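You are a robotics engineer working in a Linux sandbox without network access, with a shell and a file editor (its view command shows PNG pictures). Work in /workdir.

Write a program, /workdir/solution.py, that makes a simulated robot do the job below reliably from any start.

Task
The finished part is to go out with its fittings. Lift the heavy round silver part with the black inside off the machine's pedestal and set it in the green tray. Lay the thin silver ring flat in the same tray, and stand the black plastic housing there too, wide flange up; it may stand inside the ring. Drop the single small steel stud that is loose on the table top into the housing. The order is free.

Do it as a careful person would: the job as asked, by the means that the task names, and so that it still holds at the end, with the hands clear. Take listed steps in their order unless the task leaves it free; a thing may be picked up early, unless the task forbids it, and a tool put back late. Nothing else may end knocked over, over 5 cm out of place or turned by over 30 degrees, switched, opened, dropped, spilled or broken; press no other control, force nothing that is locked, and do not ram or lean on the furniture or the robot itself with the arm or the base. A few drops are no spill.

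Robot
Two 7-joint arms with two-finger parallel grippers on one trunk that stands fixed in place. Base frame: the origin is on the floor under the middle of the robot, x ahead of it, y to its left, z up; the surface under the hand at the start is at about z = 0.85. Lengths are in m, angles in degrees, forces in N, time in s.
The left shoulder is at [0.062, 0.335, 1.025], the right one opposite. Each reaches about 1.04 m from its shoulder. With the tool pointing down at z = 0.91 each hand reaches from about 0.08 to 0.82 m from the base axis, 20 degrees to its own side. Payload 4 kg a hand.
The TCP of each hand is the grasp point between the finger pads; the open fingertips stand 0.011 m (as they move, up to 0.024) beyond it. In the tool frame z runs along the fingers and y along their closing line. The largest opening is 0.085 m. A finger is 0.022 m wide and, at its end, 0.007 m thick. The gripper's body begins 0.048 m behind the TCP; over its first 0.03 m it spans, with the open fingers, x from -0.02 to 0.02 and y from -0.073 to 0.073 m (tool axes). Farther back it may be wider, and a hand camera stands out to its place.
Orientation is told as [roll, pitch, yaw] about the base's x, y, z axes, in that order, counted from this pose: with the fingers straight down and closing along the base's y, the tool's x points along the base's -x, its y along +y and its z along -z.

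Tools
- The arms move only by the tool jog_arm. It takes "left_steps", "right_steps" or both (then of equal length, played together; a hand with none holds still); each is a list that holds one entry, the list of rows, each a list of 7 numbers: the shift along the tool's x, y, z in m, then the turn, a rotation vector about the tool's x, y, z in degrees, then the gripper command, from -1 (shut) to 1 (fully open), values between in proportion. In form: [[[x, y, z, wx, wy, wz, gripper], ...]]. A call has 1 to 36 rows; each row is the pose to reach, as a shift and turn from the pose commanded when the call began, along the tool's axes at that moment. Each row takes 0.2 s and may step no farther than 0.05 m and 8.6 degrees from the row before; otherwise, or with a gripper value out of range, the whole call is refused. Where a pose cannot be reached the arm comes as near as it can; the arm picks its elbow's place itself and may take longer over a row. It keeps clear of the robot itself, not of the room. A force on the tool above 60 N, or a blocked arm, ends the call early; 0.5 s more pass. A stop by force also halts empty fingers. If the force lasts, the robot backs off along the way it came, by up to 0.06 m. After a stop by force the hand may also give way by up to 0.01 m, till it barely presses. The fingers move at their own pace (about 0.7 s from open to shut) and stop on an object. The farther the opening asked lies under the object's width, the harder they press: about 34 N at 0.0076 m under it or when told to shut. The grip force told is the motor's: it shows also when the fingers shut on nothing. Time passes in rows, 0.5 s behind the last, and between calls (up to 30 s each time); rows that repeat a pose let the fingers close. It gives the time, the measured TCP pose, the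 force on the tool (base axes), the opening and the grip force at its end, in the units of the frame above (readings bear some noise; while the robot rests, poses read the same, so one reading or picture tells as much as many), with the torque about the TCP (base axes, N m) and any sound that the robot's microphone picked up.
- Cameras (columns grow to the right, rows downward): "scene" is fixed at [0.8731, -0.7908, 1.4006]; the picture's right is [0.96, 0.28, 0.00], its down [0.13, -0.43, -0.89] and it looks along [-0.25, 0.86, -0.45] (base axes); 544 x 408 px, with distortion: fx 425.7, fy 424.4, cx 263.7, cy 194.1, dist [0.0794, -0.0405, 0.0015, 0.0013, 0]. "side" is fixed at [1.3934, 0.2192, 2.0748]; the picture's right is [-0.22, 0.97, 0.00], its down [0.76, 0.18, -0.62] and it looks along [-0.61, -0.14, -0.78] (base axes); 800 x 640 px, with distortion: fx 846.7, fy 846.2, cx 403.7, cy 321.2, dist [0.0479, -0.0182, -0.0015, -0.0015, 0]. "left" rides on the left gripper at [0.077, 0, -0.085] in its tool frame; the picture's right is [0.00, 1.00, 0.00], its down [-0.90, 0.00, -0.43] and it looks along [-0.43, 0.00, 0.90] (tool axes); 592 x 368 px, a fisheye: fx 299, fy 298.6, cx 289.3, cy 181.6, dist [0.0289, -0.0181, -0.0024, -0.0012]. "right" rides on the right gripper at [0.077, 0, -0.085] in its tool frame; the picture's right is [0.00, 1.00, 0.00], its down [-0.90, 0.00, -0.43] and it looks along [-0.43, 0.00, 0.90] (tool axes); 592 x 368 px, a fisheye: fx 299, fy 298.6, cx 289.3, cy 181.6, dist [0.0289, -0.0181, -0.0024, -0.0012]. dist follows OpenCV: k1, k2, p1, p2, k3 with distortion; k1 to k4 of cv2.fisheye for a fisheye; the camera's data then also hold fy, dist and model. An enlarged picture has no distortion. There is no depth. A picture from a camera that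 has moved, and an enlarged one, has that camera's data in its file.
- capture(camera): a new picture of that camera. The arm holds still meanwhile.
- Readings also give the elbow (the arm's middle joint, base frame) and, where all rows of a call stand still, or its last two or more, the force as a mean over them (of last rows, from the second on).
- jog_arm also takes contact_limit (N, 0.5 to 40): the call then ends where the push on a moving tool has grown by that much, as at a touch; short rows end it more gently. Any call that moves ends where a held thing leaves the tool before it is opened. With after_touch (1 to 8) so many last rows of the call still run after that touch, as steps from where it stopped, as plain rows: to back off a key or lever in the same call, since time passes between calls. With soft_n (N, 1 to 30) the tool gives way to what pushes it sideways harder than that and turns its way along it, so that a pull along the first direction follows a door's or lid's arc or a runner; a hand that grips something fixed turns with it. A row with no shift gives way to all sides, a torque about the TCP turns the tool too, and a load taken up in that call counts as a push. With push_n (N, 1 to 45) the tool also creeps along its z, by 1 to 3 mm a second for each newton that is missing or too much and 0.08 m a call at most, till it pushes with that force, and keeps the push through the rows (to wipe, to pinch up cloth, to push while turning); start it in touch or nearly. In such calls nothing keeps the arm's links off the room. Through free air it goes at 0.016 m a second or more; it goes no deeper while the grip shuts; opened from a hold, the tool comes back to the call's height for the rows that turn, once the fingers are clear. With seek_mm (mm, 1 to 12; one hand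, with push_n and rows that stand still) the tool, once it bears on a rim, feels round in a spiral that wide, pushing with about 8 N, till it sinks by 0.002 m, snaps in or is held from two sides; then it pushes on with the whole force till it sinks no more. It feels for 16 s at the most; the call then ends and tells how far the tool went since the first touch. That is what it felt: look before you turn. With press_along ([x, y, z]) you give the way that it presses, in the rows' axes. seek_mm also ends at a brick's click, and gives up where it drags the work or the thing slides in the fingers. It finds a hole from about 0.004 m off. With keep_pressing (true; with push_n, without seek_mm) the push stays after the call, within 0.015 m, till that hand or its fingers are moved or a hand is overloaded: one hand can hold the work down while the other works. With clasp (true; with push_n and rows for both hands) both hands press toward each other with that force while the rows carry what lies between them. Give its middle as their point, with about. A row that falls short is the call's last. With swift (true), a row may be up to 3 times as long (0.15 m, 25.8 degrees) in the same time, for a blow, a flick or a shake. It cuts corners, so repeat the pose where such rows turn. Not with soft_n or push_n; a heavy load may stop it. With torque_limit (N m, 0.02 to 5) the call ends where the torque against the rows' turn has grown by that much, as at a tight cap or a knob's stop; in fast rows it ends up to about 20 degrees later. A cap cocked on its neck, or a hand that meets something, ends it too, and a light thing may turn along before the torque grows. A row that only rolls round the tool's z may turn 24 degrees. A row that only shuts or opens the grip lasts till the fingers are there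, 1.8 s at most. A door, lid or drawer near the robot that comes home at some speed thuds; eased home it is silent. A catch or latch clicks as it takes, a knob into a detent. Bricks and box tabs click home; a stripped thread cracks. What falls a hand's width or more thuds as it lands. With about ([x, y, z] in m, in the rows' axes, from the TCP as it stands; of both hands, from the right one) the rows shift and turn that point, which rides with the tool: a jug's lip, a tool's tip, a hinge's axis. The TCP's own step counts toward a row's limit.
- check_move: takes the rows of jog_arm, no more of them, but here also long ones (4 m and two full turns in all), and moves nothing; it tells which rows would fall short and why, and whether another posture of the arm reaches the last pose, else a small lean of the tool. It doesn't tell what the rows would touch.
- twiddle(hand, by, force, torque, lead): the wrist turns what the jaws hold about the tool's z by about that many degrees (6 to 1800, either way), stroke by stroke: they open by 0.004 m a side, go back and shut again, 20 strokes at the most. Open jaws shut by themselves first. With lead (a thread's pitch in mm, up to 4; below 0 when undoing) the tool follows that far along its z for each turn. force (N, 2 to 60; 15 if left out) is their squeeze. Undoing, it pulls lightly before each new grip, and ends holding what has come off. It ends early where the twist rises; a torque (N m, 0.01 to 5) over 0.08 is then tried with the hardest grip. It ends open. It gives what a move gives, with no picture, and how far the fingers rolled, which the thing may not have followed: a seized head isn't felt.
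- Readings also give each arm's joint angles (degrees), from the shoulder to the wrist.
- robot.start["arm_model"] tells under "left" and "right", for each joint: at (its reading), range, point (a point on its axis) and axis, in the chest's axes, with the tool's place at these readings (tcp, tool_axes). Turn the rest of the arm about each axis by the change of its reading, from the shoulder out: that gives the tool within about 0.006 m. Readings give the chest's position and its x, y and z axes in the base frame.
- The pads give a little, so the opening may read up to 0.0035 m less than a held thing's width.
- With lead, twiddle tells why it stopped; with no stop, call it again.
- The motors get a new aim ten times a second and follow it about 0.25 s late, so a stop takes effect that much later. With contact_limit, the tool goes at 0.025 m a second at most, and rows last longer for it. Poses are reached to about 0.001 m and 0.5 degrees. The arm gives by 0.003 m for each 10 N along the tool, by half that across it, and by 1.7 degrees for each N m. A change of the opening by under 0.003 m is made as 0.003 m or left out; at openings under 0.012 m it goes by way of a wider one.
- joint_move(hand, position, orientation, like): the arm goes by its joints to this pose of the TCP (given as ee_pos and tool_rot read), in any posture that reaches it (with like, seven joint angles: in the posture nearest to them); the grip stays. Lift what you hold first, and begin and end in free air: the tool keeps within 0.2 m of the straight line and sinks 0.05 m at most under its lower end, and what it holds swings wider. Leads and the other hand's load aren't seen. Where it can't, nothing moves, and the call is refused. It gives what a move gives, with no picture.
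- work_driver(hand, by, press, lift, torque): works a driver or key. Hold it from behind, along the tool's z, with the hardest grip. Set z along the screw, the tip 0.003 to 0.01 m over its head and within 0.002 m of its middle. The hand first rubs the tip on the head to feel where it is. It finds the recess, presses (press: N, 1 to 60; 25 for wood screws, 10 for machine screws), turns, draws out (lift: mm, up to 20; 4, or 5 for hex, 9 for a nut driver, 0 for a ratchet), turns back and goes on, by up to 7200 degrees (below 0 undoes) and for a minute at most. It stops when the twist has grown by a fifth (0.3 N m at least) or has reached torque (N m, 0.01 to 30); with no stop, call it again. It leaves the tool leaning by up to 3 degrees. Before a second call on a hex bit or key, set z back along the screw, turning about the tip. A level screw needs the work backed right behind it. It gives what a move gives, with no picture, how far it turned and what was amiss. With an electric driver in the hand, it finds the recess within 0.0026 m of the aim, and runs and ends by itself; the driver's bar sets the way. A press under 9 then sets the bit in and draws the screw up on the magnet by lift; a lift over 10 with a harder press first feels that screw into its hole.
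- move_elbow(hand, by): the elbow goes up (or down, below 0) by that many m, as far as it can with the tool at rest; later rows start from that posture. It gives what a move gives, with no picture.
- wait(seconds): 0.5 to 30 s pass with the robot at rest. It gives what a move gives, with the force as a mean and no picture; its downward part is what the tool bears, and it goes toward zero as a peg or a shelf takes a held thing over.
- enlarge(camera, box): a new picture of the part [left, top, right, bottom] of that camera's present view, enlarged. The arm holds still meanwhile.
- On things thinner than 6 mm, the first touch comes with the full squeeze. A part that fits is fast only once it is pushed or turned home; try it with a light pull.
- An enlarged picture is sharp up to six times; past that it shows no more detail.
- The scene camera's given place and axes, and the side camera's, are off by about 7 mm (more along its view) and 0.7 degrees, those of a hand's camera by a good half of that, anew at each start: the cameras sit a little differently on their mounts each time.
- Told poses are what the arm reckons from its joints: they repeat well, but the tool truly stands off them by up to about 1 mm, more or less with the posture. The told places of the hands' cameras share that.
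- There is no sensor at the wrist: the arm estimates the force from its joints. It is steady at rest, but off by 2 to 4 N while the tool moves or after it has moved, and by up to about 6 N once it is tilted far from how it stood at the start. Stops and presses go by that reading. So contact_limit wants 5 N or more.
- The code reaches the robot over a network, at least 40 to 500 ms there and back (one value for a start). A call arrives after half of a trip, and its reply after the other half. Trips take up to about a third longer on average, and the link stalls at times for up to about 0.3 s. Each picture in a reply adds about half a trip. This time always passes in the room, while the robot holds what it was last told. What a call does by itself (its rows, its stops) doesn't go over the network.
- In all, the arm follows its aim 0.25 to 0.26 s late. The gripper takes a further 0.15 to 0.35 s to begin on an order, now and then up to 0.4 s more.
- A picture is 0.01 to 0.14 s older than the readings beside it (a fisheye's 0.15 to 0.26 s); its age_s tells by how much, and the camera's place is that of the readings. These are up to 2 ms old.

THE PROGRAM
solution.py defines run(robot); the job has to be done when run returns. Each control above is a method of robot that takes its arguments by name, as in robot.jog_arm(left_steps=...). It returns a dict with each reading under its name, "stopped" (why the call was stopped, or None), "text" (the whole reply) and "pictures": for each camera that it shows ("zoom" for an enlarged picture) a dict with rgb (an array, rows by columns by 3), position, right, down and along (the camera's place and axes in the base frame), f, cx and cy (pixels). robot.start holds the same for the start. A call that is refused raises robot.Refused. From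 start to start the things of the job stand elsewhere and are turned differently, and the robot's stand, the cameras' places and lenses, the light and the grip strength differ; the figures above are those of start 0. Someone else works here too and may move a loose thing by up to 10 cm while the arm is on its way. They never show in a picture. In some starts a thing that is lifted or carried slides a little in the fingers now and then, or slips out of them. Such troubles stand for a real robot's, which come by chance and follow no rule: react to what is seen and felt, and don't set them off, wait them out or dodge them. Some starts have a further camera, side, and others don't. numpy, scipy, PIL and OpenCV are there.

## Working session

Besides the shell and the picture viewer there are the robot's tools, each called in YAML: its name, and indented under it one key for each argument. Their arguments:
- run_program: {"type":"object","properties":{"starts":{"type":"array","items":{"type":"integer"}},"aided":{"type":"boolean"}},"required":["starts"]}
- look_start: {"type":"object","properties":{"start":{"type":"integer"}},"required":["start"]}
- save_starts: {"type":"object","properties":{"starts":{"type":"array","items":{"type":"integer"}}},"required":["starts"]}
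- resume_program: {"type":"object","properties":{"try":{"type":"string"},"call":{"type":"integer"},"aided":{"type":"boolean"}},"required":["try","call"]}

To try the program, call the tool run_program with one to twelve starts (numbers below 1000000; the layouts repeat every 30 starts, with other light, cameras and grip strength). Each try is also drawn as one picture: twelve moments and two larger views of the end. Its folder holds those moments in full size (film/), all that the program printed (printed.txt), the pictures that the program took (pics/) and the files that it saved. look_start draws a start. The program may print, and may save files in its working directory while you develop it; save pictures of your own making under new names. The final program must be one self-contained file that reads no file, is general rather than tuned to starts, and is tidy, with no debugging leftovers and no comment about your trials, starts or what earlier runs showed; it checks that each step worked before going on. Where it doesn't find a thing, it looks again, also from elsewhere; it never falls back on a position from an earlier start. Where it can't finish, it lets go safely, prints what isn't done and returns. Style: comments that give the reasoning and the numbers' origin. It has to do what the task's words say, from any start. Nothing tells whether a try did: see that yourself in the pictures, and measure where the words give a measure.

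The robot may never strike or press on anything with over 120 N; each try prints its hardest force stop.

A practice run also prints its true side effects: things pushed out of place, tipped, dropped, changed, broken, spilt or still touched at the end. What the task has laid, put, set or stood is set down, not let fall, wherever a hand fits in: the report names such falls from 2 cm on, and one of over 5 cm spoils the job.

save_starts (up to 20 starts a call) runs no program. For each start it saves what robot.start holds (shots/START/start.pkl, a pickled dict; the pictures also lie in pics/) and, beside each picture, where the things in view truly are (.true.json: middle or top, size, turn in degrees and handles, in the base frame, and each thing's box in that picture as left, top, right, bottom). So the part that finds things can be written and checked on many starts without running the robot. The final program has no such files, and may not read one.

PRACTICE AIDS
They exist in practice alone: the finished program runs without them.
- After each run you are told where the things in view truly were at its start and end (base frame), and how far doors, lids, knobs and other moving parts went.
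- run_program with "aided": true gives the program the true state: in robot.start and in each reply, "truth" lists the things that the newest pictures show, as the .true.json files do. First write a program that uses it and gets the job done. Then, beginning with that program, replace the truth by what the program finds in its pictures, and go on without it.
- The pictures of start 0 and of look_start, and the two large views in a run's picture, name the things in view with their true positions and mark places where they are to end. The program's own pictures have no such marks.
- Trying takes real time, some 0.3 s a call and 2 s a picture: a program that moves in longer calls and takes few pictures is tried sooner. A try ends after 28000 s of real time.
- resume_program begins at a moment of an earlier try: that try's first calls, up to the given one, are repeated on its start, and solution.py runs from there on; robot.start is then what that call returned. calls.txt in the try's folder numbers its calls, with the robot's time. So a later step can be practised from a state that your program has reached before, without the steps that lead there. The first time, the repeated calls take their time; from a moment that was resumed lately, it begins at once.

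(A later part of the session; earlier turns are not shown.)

```bash
cd /workdir && cat runs/017*/printed.txt | cut -c1-260
```

```text
cal 6.4 [ 0.4164 -0.0202  1.1155] [ 0. -0.  1.] [0.0, 7.8, -0.1] [ 1.1 -1.  -0.3] 0.0851 [28.3, 28.3, -18.1, 58.4, 3.0, 100.1, 135.5] [0.2368, -0.241, 1.396]  
cal 11.9 [ 0.4078 -0.153   0.9489] [-0. -0.  0.] [-0.3, 5.0, -90.0] [ 2.5 -1.3 -1. ] 0.0851 [24.9, 16.1, 2.3, 107.1, -6.5, 55.4, 71.0] [0.168, -0.2858, 1.429]  
cal 16.8 [0.3706 0.0302 1.1109] [ 0.  0. -1.] [0.1, 14.8, 179.9] [ 0.4 -0.2 -1.4] 0.0851 [63.4, 15.7, 8.7, 77.9, 10.0, 78.3, -56.6] [0.116, -0.2299, 1.43]  
stud 21.8 [ 0.2997 -0.2936  0.9845] [-0.  0. -0.] [0.0, 0.1, -90.0] [ 0.6 -0.2 -1.1] 0.0851 [36.2, -5.9, 25.5, 123.9, 2.8, 61.5, 77.8] [0.0312, -0.3592, 1.4442]  
stud 26.3 [ 0.2931 -0.2831  1.0417] [ 0. -0. -0.] [0.1, 0.1, 0.2] [ 0.8 -0.2 -1.5] 0.0851 [53.2, -12.0, 34.1, 116.1, 6.8, 74.1, 158.6] [0.0152, -0.4009, 1.4368]  
look 38.5 [ 0.8202 -0.1351  1.0789] [ 0. -0. -1.] [0.0, 46.9, 174.8] [ 0.1  1.  -2.1] 0.0851 [40.7, 43.1, 41.5, 62.3, -15.5, 37.6, -15.9] [0.2851, -0.146, 1.329]  
elbow 44.0 [ 0.8203 -0.1354  1.0792] [ 0. -0. -1.] [0.0, 46.9, 174.9] [ 0.   1.7 -2.9] 0.0692 [50.9, 70.3, 109.3, 62.9, -89.6, 69.6, 12.0] [0.3218, -0.0299, 1.161]  
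look 46.2 [ 0.8702 -0.135   1.0692] [ 0.  0. -1.] [0.0, 46.9, 174.8] [-0.7 -0.1 -3.4] 0.0692 [43.1, 71.5, 107.7, 49.3, -90.4, 68.5, 4.6] [0.362, -0.0659, 1.1531]  
above 48.7 [ 0.9233 -0.1348  1.0443] [-0. -0. -1.] [0.0, 46.9, 174.8] [-0.4 -0.5 -1.6] 0.0692 [33.3, 73.0, 105.2, 30.8, -89.1, 65.7, -6.2] [0.4049, -0.119, 1.142]  
touch 52.7 [ 0.9232 -0.1342  1.0108] [0. 0. 0.] [0.0, 46.8, 174.9] [0.5 1.6 0. ] 0.0692 [35.5, 76.0, 105.0, 36.4, -91.0, 63.4, -3.2] [0.4009, -0.1029, 1.121] 15 (right hand): the force on the tool change 
grip 54.8 [ 0.923  -0.1353  1.0123] [-0. -1.  2.] [-0.1, 46.8, 174.8] [-1.8  0.4  1.4] 0.0616 [35.4, 75.8, 104.9, 36.3, -91.0, 63.4, -3.2] [0.4011, -0.1041, 1.122]  
drag 57.6 [ 0.9041 -0.1368  1.0159] [ 1. -1. -8.] [-0.2, 46.4, 174.8] [  1.    2.3 -13.1] 0.0616 [39.1, 75.1, 103.8, 43.9, -90.8, 63.8, 1.8] [0.3851, -0.0829, 1.1269]  
     ([0.912, -0.135, 0.996], 4, -89.0)
drag 59.1 [ 0.8838 -0.1389  1.0169] [  1.  -1. -11.] [0.8, 46.2, 175.4] [  1.    0.1 -14.8] 0.0616 [42.6, 75.3, 105.0, 50.7, -91.6, 64.7, 5.8] [0.37, -0.063, 1.1259]  
     ([0.891, -0.137, 0.997], 5, -89.0)
drag 60.7 [ 0.8637 -0.1408  1.0175] [  1.  -1. -11.] [1.1, 46.1, 175.7] [  1.3   1.3 -13.9] 0.0616 [45.9, 74.8, 104.7, 57.1, -91.3, 64.6, 9.7] [0.3531, -0.046, 1.1289]  
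     ([0.872, -0.14, 0.998], 5, -89.0)
drag 63.1 [ 0.8438 -0.1429  1.0288] [ 1. -1. -1.] [0.5, 46.5, 175.3] [  1.3   0.8 -16.2] 0.0612 [48.7, 74.2, 106.3, 62.7, -92.5, 65.8, 13.0] [0.3381, -0.0328, 1.1329]  
     ([0.852, -0.141, 1.009], 5, -89.0)
drag 64.7 [ 0.8235 -0.1449  1.0406] [ 0. -1. -0.] [0.3, 46.8, 175.2] [  1.5   1.7 -15.4] 0.0612 [51.5, 72.8, 106.7, 67.5, -91.7, 66.2, 15.9] [0.3221, -0.0221, 1.143]  
     ([0.831, -0.144, 1.02], 6, -89.0)
drag 66.3 [ 0.8036 -0.1473  1.0419] [ 0. -1. -0.] [0.4, 46.8, 175.3] [  0.3   0.3 -15.6] 0.0612 [54.3, 72.1, 106.8, 72.4, -91.2, 66.1, 18.8] [0.3058, -0.011, 1.1481]  
     ([0.811, -0.146, 1.022], 6, -89.0)
drag 68.7 [ 0.7834 -0.1495  1.0425] [ 0. -1.  0.] [0.3, 46.8, 175.2] [  0.2   1.6 -15.5] 0.0612 [56.8, 72.3, 108.4, 77.3, -92.1, 67.1, 21.4] [0.292, -0.0011, 1.1469]  
     ([0.791, -0.148, 1.022], 6, -89.0)
drag 70.2 [ 0.7636 -0.1507  1.0419] [ 0. -0. -0.] [0.3, 46.8, 175.2] [  1.    1.3 -15.3] 0.0612 [59.4, 71.8, 108.7, 81.7, -91.6, 66.9, 23.9] [0.2761, 0.0092, 1.1509]  
     ([0.772, -0.15, 1.022], 6, -89.0)
drag 71.8 [ 0.7439 -0.1537  1.0422] [ 1. -1. -0.] [0.2, 46.8, 175.1] [  0.7   1.1 -15.6] 0.0612 [61.9, 71.1, 109.1, 86.0, -91.2, 66.8, 26.3] [0.2599, 0.0161, 1.1551]  
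     ([0.752, -0.152, 1.022], 6, -89.0)
low 82.5 [ 0.6145 -0.2263  0.9214] [ 1. -2. -1.] [0.4, 46.8, 175.2] [ -0.7   0.  -15.1] 0.0612 [34.0, 27.0, 18.0, 122.4, -44.5, -15.6, 21.7] [0.2231, -0.2271, 1.3991]  
down 85.2 [ 0.6156 -0.2261  0.9121] [0. 0. 0.] [-3.2, 47.3, 172.7] [ -1.2   0.6 -12.7] 0.0612 [27.0, 27.8, 10.3, 123.7, -37.3, -19.6, 14.8] [0.2381, -0.2449, 1.3958] 9 (right hand): the force on the tool changed 
([0.627, -0.223, 0.888], 6, -89.0)
look 91.6 [ 0.5511 -0.2233  1.0204] [ 0. -0. -2.] [0.0, 30.3, 179.6] [ 0.3 -0.1 -1.7] 0.0718 [75.5, 21.8, 77.5, 109.9, -31.6, 37.3, 15.4] [0.11, -0.1762, 1.4131]  
look 96.5 [ 0.5782 -0.2283  1.0335] [ 0. -0. -2.] [20.1, 0.1, -90.4] [-0.9 -0.3 -2.2] 0.0718 [47.2, 21.0, 47.0, 92.6, -17.0, 53.2, 92.7] [0.171, -0.2209, 1.4159]  
look 101.2 [ 0.571 -0.223  1.031] [ 0.  0. -1.] [-0.1, -25.3, -0.3] [ 0.7  1.7 -2. ] 0.0718 [37.6, 14.9, 27.8, 99.2, -2.2, 42.8, 168.9] [0.152, -0.2669, 1.431]  
touch 109.7 [ 0.6282 -0.2235  0.8969] [0. 0. 0.] [0.0, -0.6, -18.1] [-0.4 -1.8 -0.2] 0.0718 [21.9, 43.9, 22.0, 71.2, -16.1, 67.4, 162.4] [0.3339, -0.2261, 1.326] 10 (right hand): the force on the tool change 
grip 112.6 [ 0.6275 -0.2262  0.8998] [-1. -3.  1.] [0.0, -0.5, -18.3] [-1.6 -3.   0.4] 0.0627 [21.7, 43.7, 22.0, 71.0, -16.0, 67.8, 162.4] [0.3339, -0.227, 1.3269]  
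lift 114.2 [ 0.6282 -0.2238  0.9331] [ 0. -0. -1.] [-0.1, -0.4, -18.3] [  0.3  -1.  -15.6] 0.0627 [21.5, 42.0, 21.8, 67.6, -14.8, 72.7, 161.1] [0.3259, -0.2309, 1.3359]  
([0.628, -0.221, 0.921], 6, -89.0)
([0.627, -0.221, 0.922], 6, -89.0)
([0.628, -0.221, 0.888], 6, -89.0)
touch 132.5 [ 0.6284 -0.2209  0.8965] [0. 0. 0.] [0.4, 0.0, -18.2] [ 0.1 -1.3  0.6] 0.0779 [21.5, 44.2, 21.5, 70.5, -16.4, 68.0, 162.3] [0.337, -0.227, 1.3252] 11 (right hand): the force on the tool change 
grip 135.9 [ 0.6274 -0.2229  0.8981] [-1. -2. -0.] [0.0, 0.2, -18.4] [-0.1 -1.6 -1. ] 0.0627 [21.4, 44.2, 21.5, 70.2, -16.0, 68.6, 162.0] [0.3371, -0.2278, 1.3249]  
lift 138.3 [ 0.6284 -0.2215  0.9329] [ 0. -1. -1.] [-0.1, 0.3, -18.4] [  1.3  -0.2 -13.3] 0.0627 [21.1, 42.5, 21.2, 66.5, -14.8, 73.9, 160.8] [0.3291, -0.2321, 1.3328]  
([0.629, -0.219, 0.923], 6, -89.0)
([0.628, -0.219, 0.921], 5, -89.0)
([0.63, -0.219, 0.888], 6, -89.0)
touch 154.9 [ 0.63   -0.2199  0.8966] [0. 0. 0.] [0.0, 0.1, -11.7] [ 1.9 -1.6 -0.4] 0.0749 [20.6, 44.5, 19.6, 69.5, -14.6, 68.5, 167.4] [0.3388, -0.2307, 1.324] 11 (right hand): the force on the tool change 
grip 157.8 [ 0.6294 -0.2208  0.8989] [-1. -1.  0.] [-0.4, 0.1, -12.2] [ 2.4 -2.9  0.8] 0.0623 [20.8, 44.4, 19.7, 69.4, -14.3, 68.9, 166.8] [0.338, -0.23, 1.3242]  
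lift 160.2 [ 0.6296 -0.2191  0.9327] [-0.  1. -1.] [-0.4, 0.3, -12.2] [  2.   -0.7 -13.2] 0.0619 [20.5, 42.7, 19.4, 65.8, -13.2, 74.0, 165.6] [0.3311, -0.235, 1.332]  
([0.63, -0.217, 0.921], 4, -90.0)
([0.631, -0.217, 0.92], 4, -90.0)
([0.631, -0.217, 0.888], 6, -90.0)
touch 177.8 [ 0.6312 -0.2172  0.8978] [0. 0. 0.] [-0.3, 0.2, -19.2] [ 1.1 -1.1  0.3] 0.0684 [20.8, 44.8, 19.5, 68.7, -14.4, 69.2, 159.4] [0.34, -0.2301, 1.3219] 11 (right hand): the force on the tool change 
grip 180.5 [ 0.6304 -0.2186  0.8996] [-1. -1. -0.] [-0.4, 0.2, -19.3] [ 2.  -2.6 -0.9] 0.0627 [20.8, 44.5, 19.5, 68.7, -14.2, 69.4, 159.3] [0.3392, -0.2301, 1.3231]  
lift 182.8 [ 0.63   -0.2167  0.9336] [-1.  1. -1.] [-0.5, 0.4, -19.4] [  1.1  -2.4 -15.9] 0.0627 [20.5, 42.9, 19.2, 65.3, -13.2, 74.4, 158.1] [0.332, -0.234, 1.3322]  
([0.631, -0.215, 0.922], 6, -90.0)
([0.631, -0.215, 0.922], 6, -90.0)
([0.632, -0.214, 0.888], 6, -90.0)
```

```bash
cd /workdir && ls -la . src && cat src/core.py src/arm.py && cat mk.sh
```

```text
.:
total 148
drwxr-xr-x  8 agent agent  4096 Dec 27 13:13 .
drwxr-xr-x 22 root  root   4096 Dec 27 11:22 ..
-rw-r--r--  1 agent agent  2527 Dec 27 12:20 bench.py
-rw-r--r--  1 agent agent  2071 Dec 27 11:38 cam.py
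-rw-r--r--  1 agent agent  1266 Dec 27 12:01 cap.py
-rw-r--r--  1 agent agent   737 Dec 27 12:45 dev.py
-rw-r--r--  1 agent agent   944 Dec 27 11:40 e1.py
-rw-r--r--  1 agent agent  1547 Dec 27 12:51 e10.py
-rw-r--r--  1 agent agent  1804 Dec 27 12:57 e11.py
-rw-r--r--  1 agent agent  3394 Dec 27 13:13 e12.py
-rw-r--r--  1 agent agent  1091 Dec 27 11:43 e2.py
-rw-r--r--  1 agent agent  1281 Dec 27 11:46 e3.py
-rw-r--r--  1 agent agent  1061 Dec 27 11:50 e4.py
-rw-r--r--  1 agent agent  1237 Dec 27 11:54 e5.py
-rw-r--r--  1 agent agent  1396 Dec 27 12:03 e6.py
-rw-r--r--  1 agent agent   322 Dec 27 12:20 e7.py
-rw-r--r--  1 agent agent  3280 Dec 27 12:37 e8.py
-rw-r--r--  1 agent agent  1665 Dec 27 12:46 e9.py
-rw-r--r--  1 agent agent  1333 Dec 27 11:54 kin.py
-rw-r--r--  1 agent agent  2700 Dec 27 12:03 lib0.py
-rwxr-xr-x  1 agent agent    35 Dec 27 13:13 mk.sh
-rw-r--r--  1 agent agent   630 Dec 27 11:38 mont.py
drwxr-xr-x  2 agent agent  4096 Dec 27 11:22 pics
drwxr-xr-x 18 agent agent  4096 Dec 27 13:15 runs
drwxr-xr-x 32 agent agent  4096 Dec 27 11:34 shots
-rw-r--r--  1 agent agent 10791 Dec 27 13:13 solution.py
drwxr-xr-x  2 agent agent  4096 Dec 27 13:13 src
drwxr-xr-x  3 agent agent  4096 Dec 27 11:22 start0
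-rw-r--r--  1 agent agent  1978 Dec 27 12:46 t1.py
-rw-r--r--  1 agent agent  2169 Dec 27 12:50 t2.py
-rw-r--r--  1 agent agent  1300 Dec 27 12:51 t3.py
-rw-r--r--  1 agent agent  2141 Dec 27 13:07 t4.py
-rw-r--r--  1 agent agent   708 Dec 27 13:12 t5.py
-rw-r--r--  1 agent agent   353 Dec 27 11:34 truth.py
drwxr-xr-x  2 agent agent  4096 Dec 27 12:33 v

src:
total 20
drwxr-xr-x 2 agent agent 4096 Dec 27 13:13 .
drwxr-xr-x 8 agent agent 4096 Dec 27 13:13 ..
-rw-r--r-- 1 agent agent 5265 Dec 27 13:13 arm.py
-rw-r--r-- 1 agent agent 2132 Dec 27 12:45 core.py
import cv2
import numpy as np
from scipy.optimize import least_squares
from scipy.spatial.transform import Rotation

UP = np.array([0.0, 0.0, 1.0])


def unit(azimuth):
    """Level unit vector(s) at an azimuth in degrees."""
    a = np.radians(azimuth)
    return np.stack([np.cos(a), np.sin(a), np.zeros_like(a)], -1)


def azimuth_of(v):
    return float(np.degrees(np.arctan2(v[1], v[0])))


def wrap(angle, period=360.0):
    return (angle + period / 2) % period - period / 2


def spin(degrees):
    """Rotation matrix of a rotation vector in degrees."""
    return Rotation.from_rotvec(np.radians(degrees)).as_matrix()


def at(p, z):
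    return np.array([p[0], p[1], z], float)


class View:
    """A picture with its camera. `mount` corrects the told camera pose: shift (m) and turn (degrees), camera axes."""

    def __init__(self, picture, mount=np.zeros(6)):
        self.picture = picture
        self.rgb = np.asarray(picture["rgb"], np.float32)
        told = np.array([picture["right"], picture["down"], picture["along"]], float)
        self.position = np.array(picture["position"], float) + mount[:3] @ told
        self.axes = spin(mount[3:]) @ told
        self.focal = np.array([picture["f"], picture.get("fy", picture["f"])], float)
        self.middle = np.array([picture["cx"], picture["cy"]], float)
        self.fisheye = picture["dist"] if picture.get("model") == "fisheye" else None

    def project(self, points):
        q = (np.asarray(points, float) - self.position) @ self.axes.T
        if self.fisheye is None:
            scale = 1 / np.maximum(q[..., 2], 1e-3)
        else:
            r = np.maximum(np.hypot(q[..., 0], q[..., 1]), 1e-9)
            angle = np.minimum(np.arctan2(r, q[..., 2]), 1.4)
            scale = angle * np.polyval([*self.fisheye[::-1], 1.0], angle ** 2) / r
        return self.middle + self.focal * q[..., :2] * scale[..., None]

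    def sample(self, image, pixels):
        """Bilinear values of `image` at pixels (rows x columns x 2); NaN outside it."""
        return cv2.remap(image, pixels.astype(np.float32), None, cv2.INTER_LINEAR, borderValue=(np.nan,) * 4)


# ---------------------------------------------------------------------------------------------------- arms

TOOL_DOWN = np.diag([-1.0, 1.0, -1.0])      # tool axes at the orientation [0, 0, 0]
CAMERA_AT = np.array([0.077, 0.0, -0.085])  # hand camera in tool axes
CAMERA_SLANT = 25.5                         # degrees that it looks toward the fingers
FULL_OPENING = 0.085


def tool(azimuth, lean=0.0, toward=None):
    """Tool axes with the camera on the side `azimuth` and the fingers leaned from straight down toward `toward`."""
    toward = azimuth if toward is None else toward
    return spin(lean * unit(toward - 90)) @ spin((azimuth - 180) * UP) @ TOOL_DOWN


def fingertip(opening):
    """How far the fingertips stand beyond the TCP. They swing on 57 mm links: 11 mm when open, 24 mm when shut."""
    return np.sqrt(0.0569 ** 2 - (opening / 2 - 0.0054) ** 2) - 0.0321


class Arm:
    """One arm, moved by poses in the base frame, with its hand camera."""

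    def __init__(self, robot, side):
        self.robot, self.side = robot, side
        # The last joint lets the camera's side sweep one turn, which lies about this azimuth.
        self.mid_roll = 40.0 if side == "right" else 320.0
        self.mount = np.zeros(6)
        self.opening = FULL_OPENING
        self.read(robot.start)
        self.aim = self.position, self.axes

    def read(self, reply):
        self.position = np.array(reply[self.side + "_ee_pos"], float)
        self.axes = Rotation.from_euler("xyz", reply[self.side + "_tool_rot"], degrees=True).as_matrix() @ TOOL_DOWN
        self.width = float(reply[self.side + "_grip_width"])
        self.force = np.array(reply[self.side + "_force"], float)
        self.reply = reply

    def lean_and_roll(self, axes):
        """Split an orientation into the fingers' lean (rotation vector) and the camera's side (azimuth)."""
        pivot = np.cross(-UP, axes[:, 2])
        lean = pivot / max(np.linalg.norm(pivot), 1e-9) * np.degrees(np.arccos(np.clip(-axes[2, 2], -1, 1)))
        return lean, self.mid_roll + wrap(azimuth_of(spin(-lean) @ axes[:, 0]) - self.mid_roll)

    def move(self, *waypoints, step=0.04, turn=7.5, touch=None):
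        """Go straight through (position, axes) waypoints, None keeping either. False if stopped or out of reach."""
        poses, (p0, axes0) = [], self.aim
        for p1, axes1 in waypoints:
            p1 = p0 if p1 is None else np.array(p1, float)
            axes1 = axes0 if axes1 is None else axes1
            (lean0, roll0), (lean1, roll1) = self.lean_and_roll(axes0), self.lean_and_roll(axes1)
            angle = np.linalg.norm(lean1 - lean0) + abs(roll1 - roll0)
            count = int(np.ceil(max(np.linalg.norm(p1 - p0) / step, angle / turn, 1)))
            poses += [(p0 + s * (p1 - p0), spin(lean0 + s * (lean1 - lean0)) @ tool(roll0 + s * (roll1 - roll0)))
                      for s in np.arange(1, count + 1) / count]
            p0, axes0 = p1, axes1
        # 22 rows of 7.5 degrees stay under half a turn, beyond which a rotation vector would flip.
        return all(self.play(poses[i:i + 22], touch) for i in range(0, len(poses), 22))

    def play(self, poses, touch=None):
        p0, axes0 = self.aim
        grip = float(np.clip(2 * self.opening / FULL_OPENING - 1, -1, 1))
        rows = [[*(axes0.T @ (p - p0)).tolist(),
                 *Rotation.from_matrix(axes0.T @ axes).as_rotvec(degrees=True).tolist(), grip] for p, axes in poses]
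        limit = {} if touch is None else {"contact_limit": touch}
        reply = self.robot.jog_arm(**{self.side + "_steps": [rows]}, **limit)
        self.read(reply)
        # After a stop or a row out of reach the robot counts on from where the tool is, not from the row.
        if reply["stopped"] or "out of reach" in reply["text"]:
            self.aim = self.position, self.axes
            return not reply["stopped"] and np.linalg.norm(self.position - poses[-1][0]) < 0.003
        self.aim = poses[-1]
        return True

    def jaws(self, opening):
        self.opening = opening
        self.play([self.aim] * 3)

    def swing_elbow(self, by):
        self.read(self.robot.move_elbow(hand=self.side, by=by))

    def look(self):
        """A picture once the arm is still: it is 0.2 s older than the pose it is labelled with."""
        self.read(self.robot.wait(seconds=0.5))
        return View(self.robot.capture(camera=self.side)["pictures"][self.side], self.mount)

    def zoom(self, view, point, radius):
        """The ball about `point`, enlarged from the present view."""
        reach = view.focal[0] * radius / np.linalg.norm(point - view.position)
        size = np.array(view.rgb.shape[1::-1]) - 1
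        middle = np.clip(view.project(point), 20, size - 20)
        box = np.r_[np.maximum(middle - reach, 0), np.minimum(middle + reach, size)]
        return View(self.robot.enlarge(camera=self.side, box=[int(b) for b in box])["pictures"]["zoom"], self.mount)


def camera_pose(point, distance, axes, above=8.0):
    """Hand pose that shows `point` at that distance, `above` degrees over the picture's middle, clear of the fingers."""
    angle = np.radians(CAMERA_SLANT - above)
    return point - axes @ (CAMERA_AT + distance * np.array([-np.sin(angle), 0, np.cos(angle)])), axes
#!/bin/bash
cat "$@" > solution.py
```

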